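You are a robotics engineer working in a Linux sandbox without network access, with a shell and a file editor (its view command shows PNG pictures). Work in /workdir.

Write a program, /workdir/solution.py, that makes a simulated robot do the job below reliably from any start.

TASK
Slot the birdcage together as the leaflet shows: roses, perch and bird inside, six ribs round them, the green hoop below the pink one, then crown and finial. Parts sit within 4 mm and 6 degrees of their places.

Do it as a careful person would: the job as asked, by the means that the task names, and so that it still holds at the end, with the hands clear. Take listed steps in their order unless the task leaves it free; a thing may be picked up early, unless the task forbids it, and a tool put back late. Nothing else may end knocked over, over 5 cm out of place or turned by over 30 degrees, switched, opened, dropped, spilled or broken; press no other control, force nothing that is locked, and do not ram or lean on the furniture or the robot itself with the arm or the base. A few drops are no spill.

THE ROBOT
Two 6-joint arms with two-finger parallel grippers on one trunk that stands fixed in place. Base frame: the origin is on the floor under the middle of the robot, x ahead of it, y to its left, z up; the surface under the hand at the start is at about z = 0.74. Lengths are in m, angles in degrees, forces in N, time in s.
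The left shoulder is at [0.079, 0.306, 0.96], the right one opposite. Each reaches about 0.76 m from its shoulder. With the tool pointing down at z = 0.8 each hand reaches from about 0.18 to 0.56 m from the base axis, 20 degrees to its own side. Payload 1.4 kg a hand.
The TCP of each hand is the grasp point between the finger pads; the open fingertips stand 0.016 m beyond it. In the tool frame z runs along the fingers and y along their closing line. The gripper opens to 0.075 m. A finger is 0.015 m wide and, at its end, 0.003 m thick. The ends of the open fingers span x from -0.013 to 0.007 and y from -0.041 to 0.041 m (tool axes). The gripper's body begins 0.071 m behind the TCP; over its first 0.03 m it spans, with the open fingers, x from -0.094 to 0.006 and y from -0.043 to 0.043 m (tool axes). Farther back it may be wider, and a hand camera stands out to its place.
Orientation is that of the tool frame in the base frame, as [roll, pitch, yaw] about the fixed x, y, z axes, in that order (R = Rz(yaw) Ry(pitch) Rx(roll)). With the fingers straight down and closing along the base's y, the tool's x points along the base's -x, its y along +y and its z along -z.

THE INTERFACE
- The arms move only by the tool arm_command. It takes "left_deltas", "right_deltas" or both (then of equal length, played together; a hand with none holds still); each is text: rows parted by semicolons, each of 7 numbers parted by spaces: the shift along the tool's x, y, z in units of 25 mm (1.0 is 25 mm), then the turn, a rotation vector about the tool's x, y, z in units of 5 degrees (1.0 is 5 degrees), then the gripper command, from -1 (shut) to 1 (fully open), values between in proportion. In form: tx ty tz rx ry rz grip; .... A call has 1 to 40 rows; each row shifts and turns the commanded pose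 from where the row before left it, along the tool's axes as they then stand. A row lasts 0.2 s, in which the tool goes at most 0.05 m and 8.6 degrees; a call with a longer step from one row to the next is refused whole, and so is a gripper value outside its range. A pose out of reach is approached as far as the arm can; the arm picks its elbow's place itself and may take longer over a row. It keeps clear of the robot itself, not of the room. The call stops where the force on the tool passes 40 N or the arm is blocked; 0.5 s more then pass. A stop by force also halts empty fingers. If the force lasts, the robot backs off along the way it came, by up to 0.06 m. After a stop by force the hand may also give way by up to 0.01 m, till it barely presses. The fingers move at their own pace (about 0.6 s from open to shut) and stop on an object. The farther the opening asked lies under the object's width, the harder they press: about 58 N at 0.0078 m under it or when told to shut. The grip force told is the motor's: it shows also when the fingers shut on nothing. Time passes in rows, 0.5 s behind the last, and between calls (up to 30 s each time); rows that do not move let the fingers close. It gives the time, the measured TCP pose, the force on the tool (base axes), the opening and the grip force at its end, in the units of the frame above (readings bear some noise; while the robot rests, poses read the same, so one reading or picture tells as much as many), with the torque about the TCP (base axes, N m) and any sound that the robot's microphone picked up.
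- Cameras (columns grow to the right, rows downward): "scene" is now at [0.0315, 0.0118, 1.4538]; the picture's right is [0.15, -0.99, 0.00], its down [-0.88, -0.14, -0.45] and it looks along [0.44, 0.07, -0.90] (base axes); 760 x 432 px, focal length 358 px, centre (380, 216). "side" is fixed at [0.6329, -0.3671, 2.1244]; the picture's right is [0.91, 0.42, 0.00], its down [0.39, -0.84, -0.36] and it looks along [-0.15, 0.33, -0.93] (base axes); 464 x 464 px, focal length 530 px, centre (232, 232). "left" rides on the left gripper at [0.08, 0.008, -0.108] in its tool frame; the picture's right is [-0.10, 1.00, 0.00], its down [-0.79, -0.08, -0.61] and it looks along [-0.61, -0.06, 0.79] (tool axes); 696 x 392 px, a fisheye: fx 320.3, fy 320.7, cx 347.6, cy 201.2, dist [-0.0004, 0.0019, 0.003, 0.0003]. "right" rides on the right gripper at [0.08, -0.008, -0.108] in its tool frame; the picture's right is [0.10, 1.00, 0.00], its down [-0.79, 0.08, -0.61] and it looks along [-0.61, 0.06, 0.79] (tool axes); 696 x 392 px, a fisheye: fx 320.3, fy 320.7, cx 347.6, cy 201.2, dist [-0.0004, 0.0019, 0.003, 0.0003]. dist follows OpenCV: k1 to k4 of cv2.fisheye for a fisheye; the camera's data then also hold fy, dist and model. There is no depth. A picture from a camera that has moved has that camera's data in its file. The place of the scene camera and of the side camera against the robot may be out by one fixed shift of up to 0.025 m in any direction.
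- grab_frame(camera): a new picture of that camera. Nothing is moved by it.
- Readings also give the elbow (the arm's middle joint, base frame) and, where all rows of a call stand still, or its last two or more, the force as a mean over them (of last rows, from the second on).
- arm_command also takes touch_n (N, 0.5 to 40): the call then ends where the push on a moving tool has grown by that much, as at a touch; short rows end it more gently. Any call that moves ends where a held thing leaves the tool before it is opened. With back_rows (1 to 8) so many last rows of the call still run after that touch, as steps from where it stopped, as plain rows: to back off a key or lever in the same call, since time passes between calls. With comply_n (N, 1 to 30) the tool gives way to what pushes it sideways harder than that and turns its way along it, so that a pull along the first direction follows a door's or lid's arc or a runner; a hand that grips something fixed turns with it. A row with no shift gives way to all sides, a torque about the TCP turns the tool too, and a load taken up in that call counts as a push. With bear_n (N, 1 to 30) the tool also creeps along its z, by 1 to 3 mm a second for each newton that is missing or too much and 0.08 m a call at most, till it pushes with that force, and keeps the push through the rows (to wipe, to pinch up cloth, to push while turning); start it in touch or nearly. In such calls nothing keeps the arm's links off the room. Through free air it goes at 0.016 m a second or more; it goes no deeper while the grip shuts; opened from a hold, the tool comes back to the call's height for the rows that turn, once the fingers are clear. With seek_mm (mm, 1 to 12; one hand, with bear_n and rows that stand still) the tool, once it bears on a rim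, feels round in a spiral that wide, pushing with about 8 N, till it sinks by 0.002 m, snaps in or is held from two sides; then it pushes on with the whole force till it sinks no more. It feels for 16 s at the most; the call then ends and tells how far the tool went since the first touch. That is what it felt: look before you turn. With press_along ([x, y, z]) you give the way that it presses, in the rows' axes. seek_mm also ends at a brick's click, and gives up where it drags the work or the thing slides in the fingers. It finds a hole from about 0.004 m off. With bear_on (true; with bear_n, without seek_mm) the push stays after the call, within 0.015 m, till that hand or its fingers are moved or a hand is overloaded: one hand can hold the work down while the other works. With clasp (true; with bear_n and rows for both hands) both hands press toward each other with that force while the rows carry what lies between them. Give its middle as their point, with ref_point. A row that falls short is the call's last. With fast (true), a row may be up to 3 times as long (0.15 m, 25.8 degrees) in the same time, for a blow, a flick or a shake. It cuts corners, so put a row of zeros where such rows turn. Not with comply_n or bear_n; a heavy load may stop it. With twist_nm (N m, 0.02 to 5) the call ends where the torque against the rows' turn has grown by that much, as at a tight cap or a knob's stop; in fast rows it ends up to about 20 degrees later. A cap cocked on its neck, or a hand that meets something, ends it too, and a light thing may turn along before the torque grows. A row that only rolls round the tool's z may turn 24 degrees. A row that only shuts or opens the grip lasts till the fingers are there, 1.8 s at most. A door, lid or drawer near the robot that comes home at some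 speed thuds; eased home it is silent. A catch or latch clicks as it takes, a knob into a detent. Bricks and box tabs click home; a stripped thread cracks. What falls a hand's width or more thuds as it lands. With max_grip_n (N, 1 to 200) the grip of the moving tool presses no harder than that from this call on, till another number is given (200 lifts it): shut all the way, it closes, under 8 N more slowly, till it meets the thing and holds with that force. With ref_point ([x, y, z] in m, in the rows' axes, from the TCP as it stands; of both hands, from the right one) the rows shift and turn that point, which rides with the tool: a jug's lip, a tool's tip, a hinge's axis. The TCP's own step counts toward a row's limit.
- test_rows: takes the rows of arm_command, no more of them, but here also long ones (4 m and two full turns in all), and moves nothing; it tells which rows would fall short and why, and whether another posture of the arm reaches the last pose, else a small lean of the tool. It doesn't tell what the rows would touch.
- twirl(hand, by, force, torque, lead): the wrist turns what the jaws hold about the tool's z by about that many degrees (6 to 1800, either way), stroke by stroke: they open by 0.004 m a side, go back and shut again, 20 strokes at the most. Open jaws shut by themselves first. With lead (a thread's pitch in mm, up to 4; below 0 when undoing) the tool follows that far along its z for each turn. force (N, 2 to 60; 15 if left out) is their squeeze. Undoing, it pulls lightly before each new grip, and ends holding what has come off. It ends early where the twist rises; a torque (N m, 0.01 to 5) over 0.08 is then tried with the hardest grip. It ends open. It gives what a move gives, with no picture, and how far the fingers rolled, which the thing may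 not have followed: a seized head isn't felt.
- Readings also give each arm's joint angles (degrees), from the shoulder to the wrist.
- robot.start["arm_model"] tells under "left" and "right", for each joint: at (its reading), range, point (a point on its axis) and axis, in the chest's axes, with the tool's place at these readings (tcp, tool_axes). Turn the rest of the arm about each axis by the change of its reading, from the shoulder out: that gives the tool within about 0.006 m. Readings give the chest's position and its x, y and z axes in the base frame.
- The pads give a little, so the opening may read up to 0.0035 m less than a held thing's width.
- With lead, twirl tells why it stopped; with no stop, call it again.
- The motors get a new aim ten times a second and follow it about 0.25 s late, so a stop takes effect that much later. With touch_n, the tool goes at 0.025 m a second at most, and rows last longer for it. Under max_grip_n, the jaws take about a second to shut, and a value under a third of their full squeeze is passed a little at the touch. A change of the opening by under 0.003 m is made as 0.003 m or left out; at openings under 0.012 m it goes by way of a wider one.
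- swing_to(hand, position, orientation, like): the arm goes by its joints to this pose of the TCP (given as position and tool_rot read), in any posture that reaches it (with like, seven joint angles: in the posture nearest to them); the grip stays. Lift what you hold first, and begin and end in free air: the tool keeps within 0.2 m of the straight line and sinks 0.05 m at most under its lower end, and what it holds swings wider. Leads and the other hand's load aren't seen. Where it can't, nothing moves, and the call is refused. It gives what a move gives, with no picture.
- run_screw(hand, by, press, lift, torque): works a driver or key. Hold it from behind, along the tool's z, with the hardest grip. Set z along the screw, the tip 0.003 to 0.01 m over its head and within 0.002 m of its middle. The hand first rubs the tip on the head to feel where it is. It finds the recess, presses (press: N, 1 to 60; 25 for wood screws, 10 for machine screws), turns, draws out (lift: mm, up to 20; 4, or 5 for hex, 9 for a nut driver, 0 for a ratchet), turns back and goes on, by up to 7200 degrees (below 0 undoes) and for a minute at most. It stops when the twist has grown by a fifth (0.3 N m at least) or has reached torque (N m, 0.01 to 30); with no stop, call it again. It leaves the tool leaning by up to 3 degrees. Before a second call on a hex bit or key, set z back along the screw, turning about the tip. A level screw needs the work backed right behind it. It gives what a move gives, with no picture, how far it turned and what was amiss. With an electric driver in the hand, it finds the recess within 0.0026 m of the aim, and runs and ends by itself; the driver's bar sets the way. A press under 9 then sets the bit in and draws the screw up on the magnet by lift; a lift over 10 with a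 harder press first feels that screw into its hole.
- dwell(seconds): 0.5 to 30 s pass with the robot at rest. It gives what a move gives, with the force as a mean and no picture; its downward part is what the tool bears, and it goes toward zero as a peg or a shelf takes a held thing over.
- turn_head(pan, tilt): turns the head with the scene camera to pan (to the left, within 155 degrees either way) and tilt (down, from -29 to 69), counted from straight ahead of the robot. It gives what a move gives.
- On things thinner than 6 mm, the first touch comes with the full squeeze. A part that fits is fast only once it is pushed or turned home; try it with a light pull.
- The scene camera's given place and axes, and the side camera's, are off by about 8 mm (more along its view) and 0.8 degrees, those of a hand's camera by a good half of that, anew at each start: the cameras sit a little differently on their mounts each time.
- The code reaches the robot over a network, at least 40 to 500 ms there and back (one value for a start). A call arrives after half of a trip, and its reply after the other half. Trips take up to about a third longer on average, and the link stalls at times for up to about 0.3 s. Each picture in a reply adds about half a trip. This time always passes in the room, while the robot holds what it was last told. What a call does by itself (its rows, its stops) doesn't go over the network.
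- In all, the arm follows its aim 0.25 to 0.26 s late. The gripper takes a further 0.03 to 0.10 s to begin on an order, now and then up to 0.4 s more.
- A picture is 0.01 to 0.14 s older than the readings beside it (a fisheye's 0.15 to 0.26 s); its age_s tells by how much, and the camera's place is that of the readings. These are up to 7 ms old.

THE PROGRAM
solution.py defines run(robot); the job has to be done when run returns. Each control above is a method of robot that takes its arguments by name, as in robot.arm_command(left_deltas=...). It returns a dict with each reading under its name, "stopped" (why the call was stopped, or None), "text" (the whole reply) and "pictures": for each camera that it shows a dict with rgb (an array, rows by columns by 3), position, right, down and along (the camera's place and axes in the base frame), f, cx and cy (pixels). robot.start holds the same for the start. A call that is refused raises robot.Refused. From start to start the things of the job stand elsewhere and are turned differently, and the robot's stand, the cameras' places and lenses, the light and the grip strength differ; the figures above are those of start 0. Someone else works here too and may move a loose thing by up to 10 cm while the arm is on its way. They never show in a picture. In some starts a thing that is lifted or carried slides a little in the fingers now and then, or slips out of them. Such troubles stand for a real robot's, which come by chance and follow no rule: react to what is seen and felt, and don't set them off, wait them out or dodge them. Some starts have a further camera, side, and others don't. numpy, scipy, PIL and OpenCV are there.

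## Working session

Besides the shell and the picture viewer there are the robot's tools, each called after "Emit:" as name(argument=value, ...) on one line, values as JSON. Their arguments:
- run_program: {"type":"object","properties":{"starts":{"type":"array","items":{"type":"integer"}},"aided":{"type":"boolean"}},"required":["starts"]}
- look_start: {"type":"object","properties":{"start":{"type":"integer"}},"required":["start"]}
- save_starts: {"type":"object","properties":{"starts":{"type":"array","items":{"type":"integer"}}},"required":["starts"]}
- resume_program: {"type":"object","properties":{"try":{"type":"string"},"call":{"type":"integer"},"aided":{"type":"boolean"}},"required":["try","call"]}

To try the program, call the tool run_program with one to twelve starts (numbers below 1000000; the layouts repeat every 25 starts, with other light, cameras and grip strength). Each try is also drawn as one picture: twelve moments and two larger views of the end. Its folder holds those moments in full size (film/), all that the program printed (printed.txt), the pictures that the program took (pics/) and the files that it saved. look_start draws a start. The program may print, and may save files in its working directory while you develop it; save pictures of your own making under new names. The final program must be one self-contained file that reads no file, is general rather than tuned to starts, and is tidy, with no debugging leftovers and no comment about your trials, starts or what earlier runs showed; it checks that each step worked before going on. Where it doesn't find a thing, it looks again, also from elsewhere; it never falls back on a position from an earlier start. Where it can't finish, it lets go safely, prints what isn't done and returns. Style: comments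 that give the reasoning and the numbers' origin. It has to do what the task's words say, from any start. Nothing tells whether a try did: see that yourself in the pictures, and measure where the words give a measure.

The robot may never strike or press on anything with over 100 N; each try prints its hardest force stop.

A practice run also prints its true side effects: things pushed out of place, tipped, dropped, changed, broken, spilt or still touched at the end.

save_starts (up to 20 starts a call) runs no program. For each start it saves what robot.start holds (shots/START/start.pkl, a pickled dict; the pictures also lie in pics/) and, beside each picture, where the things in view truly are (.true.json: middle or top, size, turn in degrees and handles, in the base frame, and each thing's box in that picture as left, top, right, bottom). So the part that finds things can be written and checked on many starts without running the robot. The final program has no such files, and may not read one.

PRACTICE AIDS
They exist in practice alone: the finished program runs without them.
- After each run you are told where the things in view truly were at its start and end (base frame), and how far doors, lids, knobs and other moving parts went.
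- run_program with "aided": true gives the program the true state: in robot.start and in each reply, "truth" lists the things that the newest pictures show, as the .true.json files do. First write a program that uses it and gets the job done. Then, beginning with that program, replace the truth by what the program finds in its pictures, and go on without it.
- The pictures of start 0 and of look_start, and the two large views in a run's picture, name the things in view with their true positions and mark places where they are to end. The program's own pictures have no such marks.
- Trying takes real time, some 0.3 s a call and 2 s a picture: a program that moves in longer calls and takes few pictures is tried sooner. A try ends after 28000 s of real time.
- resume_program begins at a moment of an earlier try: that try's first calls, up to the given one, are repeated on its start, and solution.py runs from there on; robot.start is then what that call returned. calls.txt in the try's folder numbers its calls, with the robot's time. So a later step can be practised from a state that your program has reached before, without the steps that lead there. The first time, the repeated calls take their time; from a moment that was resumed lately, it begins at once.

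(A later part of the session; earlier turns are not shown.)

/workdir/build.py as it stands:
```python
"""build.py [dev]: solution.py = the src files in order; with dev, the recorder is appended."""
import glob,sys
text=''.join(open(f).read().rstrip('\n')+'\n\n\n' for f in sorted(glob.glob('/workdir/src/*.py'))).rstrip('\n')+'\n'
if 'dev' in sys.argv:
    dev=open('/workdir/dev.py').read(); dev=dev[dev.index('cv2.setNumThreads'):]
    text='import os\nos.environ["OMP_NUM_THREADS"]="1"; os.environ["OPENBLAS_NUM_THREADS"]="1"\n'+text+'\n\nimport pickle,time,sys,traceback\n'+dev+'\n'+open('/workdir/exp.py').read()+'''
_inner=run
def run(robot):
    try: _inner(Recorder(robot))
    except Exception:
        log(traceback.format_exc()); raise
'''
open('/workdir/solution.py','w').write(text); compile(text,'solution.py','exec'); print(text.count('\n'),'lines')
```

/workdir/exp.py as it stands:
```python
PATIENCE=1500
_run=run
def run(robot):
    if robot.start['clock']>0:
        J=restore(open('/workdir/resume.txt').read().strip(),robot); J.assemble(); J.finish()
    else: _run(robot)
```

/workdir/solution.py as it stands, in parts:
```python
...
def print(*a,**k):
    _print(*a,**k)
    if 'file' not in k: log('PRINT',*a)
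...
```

```bash
cd /workdir; export OMP_NUM_THREADS=1 OPENBLAS_NUM_THREADS=1; grep -n "state 467" -A14 runs/021_start67/log.txt | cut -c1-200; diff src_v8/l_job.py src/l_job.py; ls runs/022_start94/state* | tail -8; python tools/t48.py 22s94 $(ls runs/022_start94/state* | tail -4 | head -2 | sed 's/.*state0*//; s/.pkl//') 2>&1 | tail -22 | cut -c1-200
```

```text
743: 3122   pass_on  [state 467] t=754
744- 3122   insert r w55 @[0, -4, 12] 30/30/r-5 open 73 c1.5
745- 3134      #468 arm l 13  F [ 2. -0.  1.] w 32.3/0N 
746- 3141      #469 arm r 12  F [-3. -0.  0.] w 0.0/45N stopped in row 6 (right hand): the held thing left the tool; the commanded pose is now the measured one heard: thud
747- 3141 PRINT Trying again, as the right hand was stopped on its way: stopped in row 6 (right hand): the held thing left the tool; the commanded pose is now the measured one
748- 3144      #470 arm r 1 {'max_grip_n': 200} F [-0. -0.  0.] w 19.8/0N 
749- 3144   search crown
750- 3150      #471 arm r 10  F [ 1. -1.  0.] w 19.8/0N 
751- 3152      #472 shot 189 l  [-0.  -0.  -0.4  0.  -0.1  0.1] 
752- 3154      #473 shot 190 r  [ 0.3  0.9  0.3  0.  -0.   0.2] 
753- 3156      #474 shot 191 s   
754- 3156    =search lost []
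755- 3156   audit  [state 474] t=764
756- 3167      #475 arm l 17  F [ 1. -2.  1.] w 32.3/0N 
757- 3167    =watch True 12/-90/r-2 [-90.   6. 169.]
289a290,291
>         # The finial's egg fits however it is pivoted, so its peg makes only a small difference, which takes two views to trust.
>         keen = part.kind == "finial" and len(views) > 1
301c303
<             return fit_solid(part.solid, T, spread_at(spread, T[:3, 3] - pads), views, known, swell=0.6)
---
>             return fit_solid(HELD_FINIAL if keen else part.solid, T, spread_at(spread, T[:3, 3] - pads), views, known, swell=0.6)
307c309
<             return worth(f) - 0.07 - 0.004 * min(difference(part.kind, f.T, tool @ hold.P)[1], 25)
---
>             return worth(f) - (0.3 if keen else 1) * (0.07 + 0.004 * min(difference(part.kind, f.T, tool @ hold.P)[1], 25))
312,313c314,316
<         if worth(best) < np.clip(hold.worth - 0.08, 0.55, 0.7):
<             wider = [fit(pivot, [4, 1, 4], np.array([5, 9, 5]) * loose) for pivot in (0, -20 * loose, 20 * loose)]
---
>         if worth(best) < (0.7 if keen else np.clip(hold.worth - 0.08, 0.55, 0.7)):
>             pivots = (0, -20, 20, -40, 40) if keen else (0, -20 * loose, 20 * loose)
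>             wider = [fit(pivot, [4, 1, 4], np.array([5, 9, 5]) * loose) for pivot in pivots]
584,586c587,590
<         # Where room is short, a narrow margin has to do, or a hold 2 mm higher up.
<         found = next(filter(None, (either_hand(room, part.kind, shifted(part.T, Z * up), PICK_LIFT, GRASPS[part.kind], margin)
<                                    for up, margin in ((0, 0.7), (0, 0.3), (2, 0.3), (2, 0.0)))), [])
---
>         # Where room is short, a narrow margin has to do, or a hold 2 mm higher up, or one that is a little askew.
>         tries = ((0, 0.7, GRASPS.get), (0, 0.3, GRASPS.get), (2, 0.3, GRASPS.get), (0, 0.3, askew), (2, 0.3, askew), (2, 0.0, askew))
>         found = next(filter(None, (either_hand(room, part.kind, shifted(part.T, Z * up), PICK_LIFT, grasps(part.kind), margin)
>                                    for up, margin, grasps in tries)), [])
runs/022_start94/state0421.pkl
runs/022_start94/state0428.pkl
runs/022_start94/state0447.pkl
runs/022_start94/state0454.pkl
runs/022_start94/state0483.pkl
runs/022_start94/state0491.pkl
runs/022_start94/state0503.pkl
runs/022_start94/state0523.pkl

== state 483 14 finial
shot 204 l; shot 205 l; measure 0.64 [True] [-208.3  -38.3   36.3] tilt 1.5 yaw 0.2
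shot 206 l; shot 207 r; measure 0.63 [True, True] [  0.1   2.3 221.5] tilt 0.2 yaw 29.9
shot 208 l; shot 209 r; measure 0.62 [True, True] [  1.1   0.5 212.2] tilt 0.9 yaw 29.8
shot 210 l; shot 211 r; measure 0.77 [True, True] [  5.5  -3.6 201.4] tilt 0.8 yaw 29.7
shot 212 l; shot 214 r; measure 0.53 [True, True] [  8.7  -4.1 227.6] tilt 36.6 yaw 37.0
TROUBLE the finial doesn't go into its place

== state 491 14 finial
shot 206 l; shot 207 r; measure 0.63 [True, True] [  0.1   2.3 221.5] tilt 0.2 yaw 29.9
shot 208 l; shot 209 r; measure 0.62 [True, True] [  1.1   0.5 212.2] tilt 1.0 yaw 29.7
shot 210 l; shot 211 r; measure 0.77 [True, True] [  5.5  -3.6 201.4] tilt 0.8 yaw 29.7
shot 212 l; shot 214 r; measure 0.53 [True, True] [  8.7  -4.2 227.6] tilt 37.0 yaw 37.8
TROUBLE the finial doesn't go into its place
```

```bash
cd /workdir; grep -n "state 491" -A62 runs/022_start94/log.txt | cut -c1-200
```

```text
763: 4144   pass_on  [state 491] t=969
764- 4144   insert l w16 @[-1, 1, 14] 40/-16/r-6 open 34 c2.0
765- 4161      #492 arm l 10  F [-3.  2. -2.] w 14.8/48N 
766- 4180      #493 arm r 12  F [-3.  1. -2.] w 72.7/0N 
767- 4180    =watch True 48/75/r-7 [ -38. -108.  307.]
768- 4183      #494 shot 206 l  [-0.2  1.5  0.1 -0.   0.1  0.1] 
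769- 4188      #495 shot 207 r  [ 0.2  0.   0.2  0.  -0.   0. ] 
770- 4188    =measure sup 0.51 dP [-0.3 -0.1  0.7  0.2 -0.8  0. ] tip [-0.4  1.6] h 20.8 lean [-0.5 -0.8]
771- 4189    =refit crown sup 0.85 n 241 off [ 0.9  0.2 -0.6] 0.40
772- 4202      #496 arm l 3 {'touch_n': 15.0} F [-2.  2. -1.] w 14.8/48N 
773- 4205      #497 shot 208 l  [ 0.2  0.4  0.3 -0.  -0.1  0. ] 
774- 4209      #498 shot 209 r  [ 0.2 -0.3 -0.1 -0.   0.  -0. ] 
775- 4210    =measure sup 0.49 dP [-0.  -0.  -0.1  0.1 -0.1  0. ] tip [0.4 0.2] h 11.5 lean [-0.4 -0.2]
776- 4211    =refit crown sup 0.85 n 237 off [ 0.6  0.2 -0.4] 0.50
777- 4211   push 11.36
778- 4248      #499 arm l 14  F [ 2. -1.  2.] w 14.8/48N 
779- 4262      #500 arm l 2  F [ 2. -1.  4.] w 14.8/49N 
780- 4268      #501 shot 210 l  [-0.6 -0.6  0.2 -0.1  0.  -0.1] 
781- 4278      #502 shot 211 r  [ 0.  -0.  -0.1  0.   0.   0. ] 
782- 4280    =measure sup 0.49 dP [0. 0. 0. 0. 0. 0.] tip [ 5.4 -4. ] h 0.7 lean [-1.2 -1.4]
783- 4280    =refit crown sup 0.82 n 220 off [ 5.5 -3.5 -0.6] 0.70
784- 4333      #503 arm l 6  F [-3.  2. -2.] w 14.8/49N 
785- 4333 PRINT Trying again, as the finial can't be made out in the fingers
786- 4333   pass_on  [state 503] t=996
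787- 4336      #504 shot 212 l  [-0.4 -0.4  0.  -0.   0.  -0.1] 
788- 4337    =measure sup 0.49 dP [ 0.  -0.  -0.   0.1  0.   0. ] tip [ 0.9 -1.1] h 25.1 lean [-1.1 -1.2]
789- 4337   insert l w16 @[-1, 2, 14] 39/-46/r-6 open 34 c2.3
790- 4351      #505 arm l 6  F [ 3. -2.  0.] w 14.8/48N 
791- 4362      #506 arm r 2  F [ 3. -0.  2.] w 72.7/0N 
792- 4362    =watch True 48/75/r-7 [ -47. -166.  328.]
793- 4365      #507 shot 213 l  [-0.   0.2 -0.6  0.1  0.   0. ] 
794- 4370      #508 shot 214 r  [ 0.9 -0.9 -0.2 -0.1  0.  -0.2] 
795- 4371    =measure sup 0.54 dP [ 0.4 -0.  -0.4  0.2  0.8 -0.1] tip [0.1 1.3] h 16.4 lean [0.3 0.7]
796- 4372    =refit crown sup 0.87 n 234 off [ 2.  -0.9 -0.6] 0.40
797- 4383      #509 arm l 2 {'touch_n': 15.0} F [ 3. -2.  1.] w 14.8/48N 
798- 4388      #510 arm l 1  F [ 1. -0.  0.] w 14.8/48N 
799- 4391      #511 shot 215 l  [ 0.3  0.4  0.1 -0.  -0.   0.1] 
800- 4395      #512 shot 216 r  [ 0.1 -0.2 -0.   0.   0.  -0. ] 
801- 4396    =measure sup 0.53 dP [-0.2 -0.1  0.3  0.1  0.1  0.1] tip [0.9 0.1] h 11.0 lean [ 0.1 -0. ]
802- 4397    =refit crown sup 0.85 n 226 off [ 1.8 -1.1 -0.5] 0.40
803- 4397   push 10.90
804- 4439      #513 arm l 14  F [ 4. -2.  1.] w 14.8/48N 
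805- 4449      #514 arm l 2  F [-2.  1.  0.] w 14.8/48N 
806- 4455      #515 shot 217 l  [-0.  -0.4  0.6 -0.1 -0.1 -0. ] 
807- 4466      #516 shot 218 r  [ 0.1 -0.1  0.   0.  -0.  -0. ] 
808- 4467    =measure sup 0.45 dP [ 0.2 -0.  -0.2  0.   1.4  0.1] tip [ 2.8 -1.4] h 0.6 lean [0.6 0.2]
809- 4467    =refit crown sup 0.85 n 208 off [ 5.1 -2.5 -0.5] 0.70
810- 4503      #517 arm l 4  F [ 2. -2.  2.] w 14.8/48N 
811- 4510      #518 shot 219 l  [-0.2 -0.1 -0.3  0.   0.  -0. ] 
812- 4521      #519 shot 220 r  [ 0.1 -0.1 -0.   0.  -0.  -0. ] 
813- 4521    =measure sup 0.42 dP [ 0.  -0.  -0.   0.   0.3  0.1] tip [-4.2  2.1] h 1.0 lean [0.8 0.3]
814- 4522    =refit crown sup 0.85 n 207 off [ 1.2 -0.7 -0.7] 0.40
815- 4545      #520 arm l 1 {'max_grip_n': 200} F [0. 0. 0.] w 33.5/0N 
816- 4550      #521 arm l 4  F [ 1. -1. -0.] w 33.5/0N 
817- 4552      #522 shot 221 l  [-0.2  0.4 -0.7  0.1  0.1  0.1] 
818- 4555      #523 shot 222 r  [ 0. -0.  0.  0.  0. -0.] 
819- 4555    =refit finial sup 0.73 n 120 off  [  2.   -0.9 201.1] tilt 1.2 yaw -0.3
820- 4555    =verify finial off [1.1 1.2]
821- 4555   audit  [state 523] t=1027
822- 4562      #524 arm l 4  F [-3.  2. -2.] w 33.5/0N 
823- 4562    =watch True 24/-31/r-4 [-63.  25. 226.]
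824- 4565      #525 shot 223 l  [ 0.4 -1.2  1.  -0.1 -0.1 -0.2] 
825- 4572      #526 arm r 5  F [ 0. -0.  0.] w 72.7/0N 
```

Emit:
run_program(starts=[64,89,96,93], aided=false)

```text
start 64: the program ran to its end; ended at 1001 s after 500 calls; force stops 0; side effects: none; picture: runs/023_start64/film.png
truly, at the start (base frame, m): small pink rose middle [0.262, 0.174, 0.762], turned 155.0 degrees; small pink rose middle [0.374, 0.045, 0.762], turned -170.0 degrees; small pink rose middle [0.227, -0.072, 0.762], turned -89.0 degrees; gilt perch middle [0.21, -0.003, 0.751], turned 79.0 degrees; blue wooden bird middle [0.238, -0.196, 0.756], turned -10.0 degrees; white cage rib middle [0.437, 0.245, 0.839], turned 180.0 degrees; white cage rib middle [0.437, 0.199, 0.839], turned 180.0 degrees; white cage rib middle [0.437, 0.153, 0.839], turned 180.0 degrees; white cage rib middle [0.437, 0.107, 0.839], turned 180.0 degrees; white cage rib middle [0.437, 0.061, 0.839], turned 180.0 degrees; white cage rib middle [0.437, 0.015, 0.839], turned 180.0 degrees; green hoop middle [0.445, -0.317, 0.757], turned -90.0 degrees; pink hoop middle [0.445, -0.496, 0.757], turned -90.0 degrees; gilt crown middle [0.217, -0.343, 0.756], turned 159.0 degrees; white finial middle [0.297, -0.287, 0.766], turned 29.0 degrees; teal craft board middle [0.4, -0.13, 0.753], turned -90.0 degrees
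truly, at the end (base frame, m): small pink rose middle [0.45, -0.105, 0.778], turned 80.0 degrees; small pink rose middle [0.45, -0.155, 0.778], turned -154.0 degrees; small pink rose middle [0.406, -0.13, 0.778], turned 15.0 degrees; gilt perch middle [0.436, -0.13, 0.79], turned 135.0 degrees; blue wooden bird middle [0.436, -0.129, 0.834], turned -70.0 degrees; white cage rib middle [0.435, -0.089, 0.844], turned 90.0 degrees; white cage rib middle [0.4, -0.109, 0.844], turned 150.0 degrees; white cage rib middle [0.4, -0.15, 0.844], turned -150.0 degrees; white cage rib middle [0.435, -0.171, 0.844], turned -90.0 degrees; white cage rib middle [0.471, -0.151, 0.844], turned -30.0 degrees; white cage rib middle [0.471, -0.108, 0.844], turned 30.0 degrees; green hoop middle [0.437, -0.13, 0.809], turned -90.0 degrees; pink hoop middle [0.437, -0.13, 0.862], turned -90.0 degrees; gilt crown middle [0.437, -0.13, 0.936], turned 32.0 degrees; white finial middle [0.437, -0.13, 0.959], turned 44.0 degrees; birdcage floor middle [0.435, -0.13, 0.758], turned -90.0 degrees
The birdcage is together.

start 89: the program ran to its end; ended at 883 s after 499 calls; force stops 0; side effects: none; picture: runs/023_start89/film.png
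truly, at the start (base frame, m): small pink rose middle [0.262, 0.174, 0.762], turned 155.0 degrees; small pink rose middle [0.374, 0.045, 0.762], turned -170.0 degrees; small pink rose middle [0.227, -0.072, 0.762], turned -89.0 degrees; gilt perch middle [0.21, -0.003, 0.751], turned 79.0 degrees; blue wooden bird middle [0.238, -0.196, 0.756], turned -10.0 degrees; white cage rib middle [0.437, 0.245, 0.839], turned 180.0 degrees; white cage rib middle [0.437, 0.199, 0.839], turned 180.0 degrees; white cage rib middle [0.437, 0.153, 0.839], turned 180.0 degrees; white cage rib middle [0.437, 0.107, 0.839], turned 180.0 degrees; white cage rib middle [0.437, 0.061, 0.839], turned 180.0 degrees; white cage rib middle [0.437, 0.015, 0.839], turned 180.0 degrees; green hoop middle [0.445, -0.317, 0.757], turned -90.0 degrees; pink hoop middle [0.445, -0.496, 0.757], turned -90.0 degrees; gilt crown middle [0.217, -0.343, 0.756], turned 159.0 degrees; white finial middle [0.297, -0.287, 0.766], turned 29.0 degrees; teal craft board middle [0.4, -0.13, 0.753], turned -90.0 degrees
truly, at the end (base frame, m): small pink rose middle [0.45, -0.105, 0.778], turned 109.0 degrees; small pink rose middle [0.407, -0.13, 0.778], turned -170.0 degrees; small pink rose middle [0.45, -0.155, 0.778], turned 45.0 degrees; gilt perch middle [0.436, -0.13, 0.79], turned 136.0 degrees; blue wooden bird middle [0.436, -0.13, 0.834], turned -71.0 degrees; white cage rib middle [0.436, -0.089, 0.844], turned 91.0 degrees; white cage rib middle [0.399, -0.109, 0.844], turned 150.0 degrees; white cage rib middle [0.4, -0.151, 0.844], turned -150.0 degrees; white cage rib middle [0.436, -0.171, 0.844], turned -91.0 degrees; white cage rib middle [0.471, -0.151, 0.844], turned -30.0 degrees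; white cage rib middle [0.471, -0.109, 0.844], turned 30.0 degrees; green hoop middle [0.435, -0.13, 0.809], turned -90.0 degrees; pink hoop middle [0.435, -0.13, 0.862], turned -91.0 degrees; gilt crown middle [0.436, -0.131, 0.936], turned 39.0 degrees; white finial middle [0.435, -0.131, 0.959], turned 59.0 degrees; birdcage floor middle [0.435, -0.13, 0.758], turned -90.0 degrees
Trying again, as neither hand can get at the rose
The birdcage is together.

start 96: the program ran to its end; ended at 911 s after 506 calls; force stops 0; side effects: none; picture: runs/023_start96/film.png
truly, at the start (base frame, m): small pink rose middle [0.288, 0.306, 0.762], turned -160.0 degrees; small pink rose middle [0.265, 0.208, 0.762], turned 71.0 degrees; small pink rose middle [0.326, 0.101, 0.762], turned -65.0 degrees; gilt perch middle [0.242, 0.138, 0.754], turned -180.0 degrees; blue wooden bird middle [0.204, -0.107, 0.749], turned 3.0 degrees; white cage rib middle [0.436, 0.345, 0.839], turned -180.0 degrees; white cage rib middle [0.436, 0.299, 0.839], turned -180.0 degrees; white cage rib middle [0.436, 0.253, 0.839], turned -180.0 degrees; white cage rib middle [0.436, 0.207, 0.839], turned -180.0 degrees; white cage rib middle [0.436, 0.161, 0.839], turned -180.0 degrees; white cage rib middle [0.436, 0.115, 0.839], turned -180.0 degrees; green hoop middle [0.445, -0.217, 0.757], turned -90.0 degrees; pink hoop middle [0.445, -0.396, 0.757], turned -90.0 degrees; gilt crown middle [0.287, -0.265, 0.756], turned 78.0 degrees; white finial middle [0.289, -0.35, 0.766], turned 156.0 degrees; teal craft board middle [0.4, -0.03, 0.753], turned -90.0 degrees
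truly, at the end (base frame, m): small pink rose middle [0.406, -0.029, 0.778], turned -115.0 degrees; small pink rose middle [0.45, -0.055, 0.778], turned 41.0 degrees; small pink rose middle [0.45, -0.004, 0.778], turned -65.0 degrees; gilt perch middle [0.435, -0.03, 0.79], turned 140.0 degrees; blue wooden bird middle [0.436, -0.029, 0.834], turned -71.0 degrees; white cage rib middle [0.399, -0.009, 0.844], turned 150.0 degrees; white cage rib middle [0.436, 0.012, 0.844], turned 90.0 degrees; white cage rib middle [0.399, -0.05, 0.844], turned -149.0 degrees; white cage rib middle [0.435, -0.071, 0.844], turned -90.0 degrees; white cage rib middle [0.471, -0.05, 0.844], turned -30.0 degrees; white cage rib middle [0.471, -0.009, 0.844], turned 30.0 degrees; green hoop middle [0.435, -0.031, 0.809], turned -90.0 degrees; pink hoop middle [0.435, -0.03, 0.862], turned -89.0 degrees; gilt crown middle [0.434, -0.029, 0.936], turned 137.0 degrees; white finial middle [0.434, -0.028, 0.959], turned -54.0 degrees
The birdcage is together.

start 93: the program ran to its end; ended at 1134 s after 555 calls; force stops 0; side effects: none; picture: runs/023_start93/film.png
truly, at the start (base frame, m): small pink rose middle [0.318, 0.238, 0.762], turned -180.0 degrees; small pink rose middle [0.333, 0.187, 0.762], turned 119.0 degrees; small pink rose middle [0.264, -0.185, 0.756], turned 9.0 degrees; gilt perch middle [0.292, 0.004, 0.755], turned 6.0 degrees; blue wooden bird middle [0.341, -0.306, 0.757], turned 5.0 degrees; white cage rib middle [0.486, 0.345, 0.839], turned -180.0 degrees; white cage rib middle [0.486, 0.299, 0.839], turned -180.0 degrees; white cage rib middle [0.486, 0.253, 0.839], turned -180.0 degrees; white cage rib middle [0.486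, 0.207, 0.839], turned -180.0 degrees; white cage rib middle [0.486, 0.161, 0.839], turned -180.0 degrees; white cage rib middle [0.486, 0.115, 0.839], turned -180.0 degrees; green hoop middle [0.495, -0.217, 0.757], turned -90.0 degrees; pink hoop middle [0.495, -0.396, 0.757], turned -90.0 degrees; gilt crown middle [0.265, -0.282, 0.756], turned -82.0 degrees; white finial middle [0.271, 0.074, 0.766], turned 40.0 degrees; teal craft board middle [0.45, -0.03, 0.753], turned -90.0 degrees
truly, at the end (base frame, m): small pink rose middle [0.5, -0.004, 0.778], turned 150.0 degrees; small pink rose middle [0.5, -0.055, 0.778], turned 60.0 degrees; small pink rose middle [0.457, -0.03, 0.778], turned 69.0 degrees; gilt perch middle [0.485, -0.03, 0.79], turned 141.0 degrees; blue wooden bird middle [0.486, -0.03, 0.834], turned -71.0 degrees; white cage rib middle [0.485, 0.012, 0.844], turned 90.0 degrees; white cage rib middle [0.45, -0.008, 0.844], turned 150.0 degrees; white cage rib middle [0.45, -0.05, 0.844], turned -150.0 degrees; white cage rib middle [0.485, -0.07, 0.844], turned -90.0 degrees; white cage rib middle [0.521, -0.051, 0.844], turned -30.0 degrees; white cage rib middle [0.521, -0.008, 0.844], turned 30.0 degrees; green hoop middle [0.486, -0.029, 0.809], turned -90.0 degrees; pink hoop middle [0.486, -0.03, 0.862], turned 90.0 degrees; gilt crown middle [0.485, -0.032, 0.936], turned -5.0 degrees; white finial middle [0.485, -0.032, 0.959], turned -7.0 degrees
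Trying again, as the left hand met something on its way in to the perch
Trying again, as the right hand was stopped on its way: stopped in row 6 (right hand): the held thing left the tool; the commanded pose is now the measured one
The birdcage is together.
```

```bash
cd /workdir; for s in 64 89 96 93; do echo "== $s"; grep -nE "PRINT|CAGE|BOARD|SHORT|thud" runs/023_start$s/log.txt | cut -c1-220; grep -E "pick bird" runs/023_start$s/log.txt | cut -c1-200; awk '/FILL 14/{f=1} f' runs/023_start$s/log.txt | grep -E "measure|push|verify" | cut -c1-160; done; du -sh .
```

```text
== 64
679: 4161    CAGE MOVED [ 0.8 -0.   0. ] tilt 0.0 yaw -0.4
802: 4818 PRINT The birdcage is together.
 1113   pick bird at [-193.5  -53.4    8.7] tilt 77.8 yaw -9.4 axis -101: r w53 @[0, 5, 23] 14/-74/r2 open 71 c8.3
 1146   pick bird at [-193.8  -54.3   12.6] tilt 89.3 yaw -10.5 axis -101: r w53 @[0, 5, 20] 31/-86/r5 open 71 c4.8
 4518    =measure sup 0.53 dP [-0.6  0.1 -0.2 -0.4 -1.3  0.4] [-137.4 -156.6   36.1] tilt 1.2 yaw 0.1
 4568    =measure sup 0.58 dP [ 0.1 -0.  -0.2  0.1  1.2 -0.2] tip [-1.3  2. ] h 15.9 lean [0.7 1. ]
 4596    =measure sup 0.58 dP [-0.1  0.   0.1 -0.1 -0.3 -0.1] tip [ 0.5 -0.1] h 10.4 lean [-0.4 -0. ]
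 4597   push 10.28
 4677    =measure sup 0.73 dP [ 0.2 -0.  -0.2 -0.   0.5  0. ] tip [ 2.8 -2. ] h 1.1 lean [-0.5 -0.3]
 4721    =measure sup 0.72 dP [-0.1  0.   0.1  0.1  0.3  0. ] tip [-2.  2.] h 0.7 lean [-0.3 -0.1]
 4755    =verify finial off [1.7 1.2]
== 89
105:  495 PRINT Trying again, as neither hand can get at the rose
813: 4346 PRINT The birdcage is together.
 1138   pick bird at [-193.5  -53.2    9.7] tilt 80.3 yaw -8.9 axis -100: r w53 @[0, 5, 21] 26/-85/r4 open 71 c5.3
 4081    =measure sup 0.49 dP [-1.2  0.1 -0.4 -0.4 -2.   0.4] [-138.  -157.5   35.9] tilt 2.0 yaw 0.1
 4127    =measure sup 0.55 dP [-0.4 -0.1  0.6 -0.   3.4 -0.5] tip [1.  1.3] h 21.0 lean [1.4 3.3]
 4156    =measure sup 0.56 dP [ 0.2  0.  -0.1  0.1 -0.5  0.1] tip [-0.4 -0.5] h 10.5 lean [-0.2 -0.4]
 4156   push 10.03
 4221    =measure sup 0.69 dP [-0.4  0.   0.4 -0.1 -1.4  0.1] tip [ 1.3 -2.1] h 0.7 lean [-1.2 -2.1]
 4261    =measure sup 0.70 dP [ 0.3  0.1 -0.4 -0.1  0.1 -0. ] tip [-1.   0.9] h 0.9 lean [-1.4 -2.3]
 4300    =verify finial off [1.4 1.6]
== 96
822: 4474 PRINT The birdcage is together.
  933   pick bird at [-229.6  -65.6   -0.1] tilt 64.2 yaw 2.1 axis -92: r w23 @[9, 4, 22] 18/119/r2 open 41 c3.2
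 1149   pick bird at [-0.4 -0.  74.9] tilt 1.4 yaw 170.7: r w22 @[0, 0, 13] 60/-8/r-9 open 40 c1.5
 4209    =measure sup 0.61 dP [ 0.3  0.1 -0.1 -0.   0.9  0.1] [-145.4 -320.1   37.5] tilt 0.8 yaw -0.2
 4275    =measure sup 0.69 dP [ 0.1 -0.  -0.1 -0.   1.3  0.3] tip [ 1.2 -1.6] h 15.9 lean [-1.4  1. ]
 4300    =measure sup 0.64 dP [ 0.1  0.   0.2  0.2  1.2 -0. ] tip [0.3 0.5] h 10.5 lean [-1.2  0.6]
 4301   push 10.64
 4357    =measure sup 0.75 dP [ 0.1  0.  -0.2  0.1  0.5  0.2] tip [1.2 2.2] h 0.4 lean [-1.   0.3]
 4391    =measure sup 0.77 dP [-0.1  0.1  0.1 -0.1 -0.2  0.2] tip [-1.  -1.7] h 1.0 lean [-0.6  0.3]
 4425    =verify finial off [1.  0.6]
== 93
133:  753 PRINT Trying again, as the left hand met something on its way in to the perch
678: 4173      #426 arm r 16  F [ 1. -0.  0.] w 0.0/40N stopped in row 6 (right hand): the held thing left the tool; the commanded pose is now the measured one heard: thud
679: 4173 PRINT Trying again, as the right hand was stopped on its way: stopped in row 6 (right hand): the held thing left the tool; the commanded pose is now the measured one
902: 5478 PRINT The birdcage is together.
 1201   pick bird at [-144.3 -263.2   14.5] tilt 102.2 yaw 4.9 axis -86: r w53 @[0, 5, 20] 7/-154/r-1 open 71 c3.8
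 5178    =measure sup 0.55 dP [-0.2  0.  -0.  -0.2 -0.7 -0.2] [-213.2  103.7   37.5] tilt 0.6 yaw 0.2
 5232    =measure sup 0.54 dP [ 0.2 -0.  -0.3 -0.2 -0.2 -0.1] tip [0.2 0.8] h 19.2 lean [ 0.1 -0.3]
 5260    =measure sup 0.55 dP [-0.1  0.  -0.   0.1 -0.4 -0.1] tip [-0.  -0.3] h 10.1 lean [ 0.1 -0.2]
 5260   push 10.00
 5331    =measure sup 0.69 dP [ 0.  -0.1  0.  -0.  -0.2 -0.1] tip [2.7 0.2] h 0.6 lean [ 0.7 -1.3]
 5367    =measure sup 0.67 dP [-0.2  0.   0.1 -0.1 -0.6  0.1] tip [-0.4 -0.2] h 0.6 lean [ 1.1 -1.9]
 5406    =measure sup 0.68 dP [ 0.1  0.  -0.1  0.   0.1  0. ] tip [-0.6  0.1] h 0.4 lean [ 1.  -1.9]
 5436    =verify finial off [2.2 0.7]
2.1G	.
```

View /workdir/runs/023_start93/film.png

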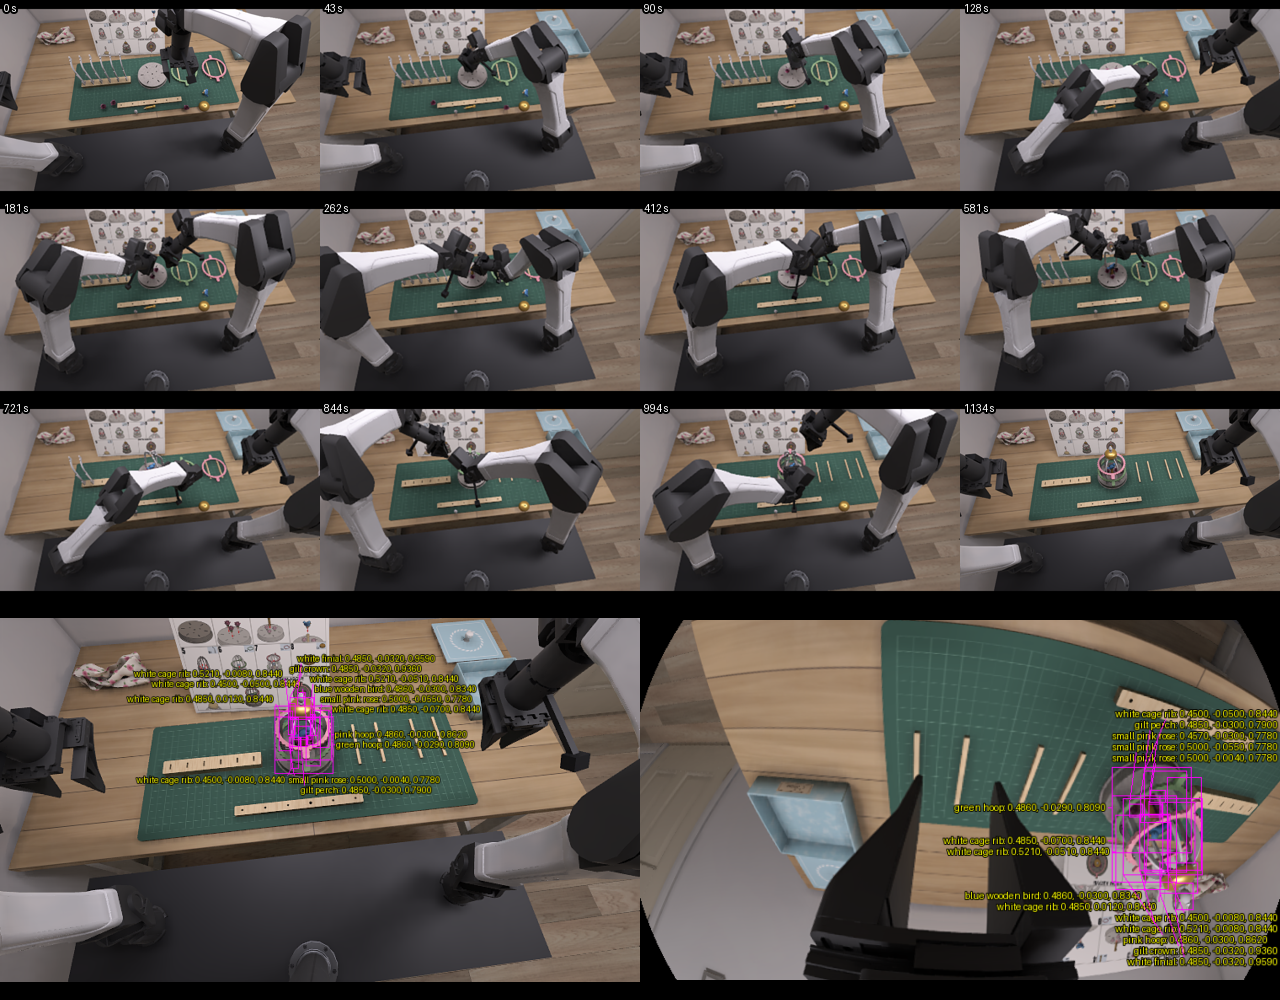

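```bash
cd /workdir; for r in 021_start67 022_start94 023_start64 023_start89 023_start96; do rm -rf runs/$r/shot*.pkl runs/$r/state*.pkl runs/$r/pics; done; rm -rf runs/023_start93/pics; du -sh .; python build.py; grep -nE "open\(|pickle|import os|truth|log\(|\bstart [0-9]|run 0|TODO" solution.py; awk 'length>135' solution.py | wc -l; head -28 solution.py; tail -12 solution.py; cp solution.py solution_v9_pure.py
python - <<'E'
import ast,re
s=open('/workdir/solution.py').read(); t=ast.parse(s)
names=[n.name for n in ast.walk(t) if isinstance(n,(ast.FunctionDef,ast.ClassDef))]+[x.id for n in t.body if isinstance(n,ast.Assign) for g in n.targets for x in ast.walk(g) if isinstance(x,ast.Name)]
print('unused:',[n for n in set(names) if len(re.findall(r'\b'+n+r'\b',s))<2])
exec(s); print('loads')
E
```

```text
749M	.
2683 lines
419:# Colours after white balance, as log(red/green), log(blue/green), their spreads, and a range of log brightness.
597:    log, entry = np.log(np.maximum(rgb, 0) + 0.04), COLOUR_TABLE[colour]
598:    light = np.log(np.maximum(rgb.mean(-1), 0) + 0.04)
676:    light = np.log(line.sum(-1) + 0.1)
3
"""Slots the birdcage together: roses, perch, bird, six ribs, green hoop, pink hoop, crown, finial.

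The motors tell where a hand is only to some mm and degrees, and the pegs have about 1 mm of play. So all work is done
in the frame of the craft board: each picture is located against the mat's grid, which also teaches the arm's error, and
each part is found, in the hand too, by fitting its shape's outline to the picture. One hand lowers a part while the
other watches from the side. Every step is checked by sight, and after any trouble the job goes on from what is then
seen. The file runs from the tools (poses, pictures, shapes, clearance) by way of planning to the job and run()."""

import collections
import contextlib
import copy
import functools
import itertools
import re

import cv2
import numpy as np
from scipy.linalg import block_diag
from scipy.ndimage import minimum_filter1d
from scipy.spatial import ConvexHull, cKDTree
from scipy.spatial.distance import cdist
from scipy.spatial.transform import Rotation

# ----------------------------------------------------------------------------------------------
# Poses. Lengths are in mm and angles in degrees throughout; a pose is a 4 x 4 matrix.
# ----------------------------------------------------------------------------------------------

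X, Y, Z = np.eye(3)
            with contextlib.suppress(Trouble):
                self.park(hand)


def run(robot):
    job = Job(robot)
    with contextlib.suppress(Trouble):
        job.search(earlier=job.rig.first_views)
    job.assemble()
    job.finish()
    missing = [kind for number, (kind, _) in enumerate(PLACES) if not job.filling(number) or job.filling(number).amiss]
    print("Not in place: " + ", ".join(missing) if missing else "The birdcage is together.")
unused: []
loads
```

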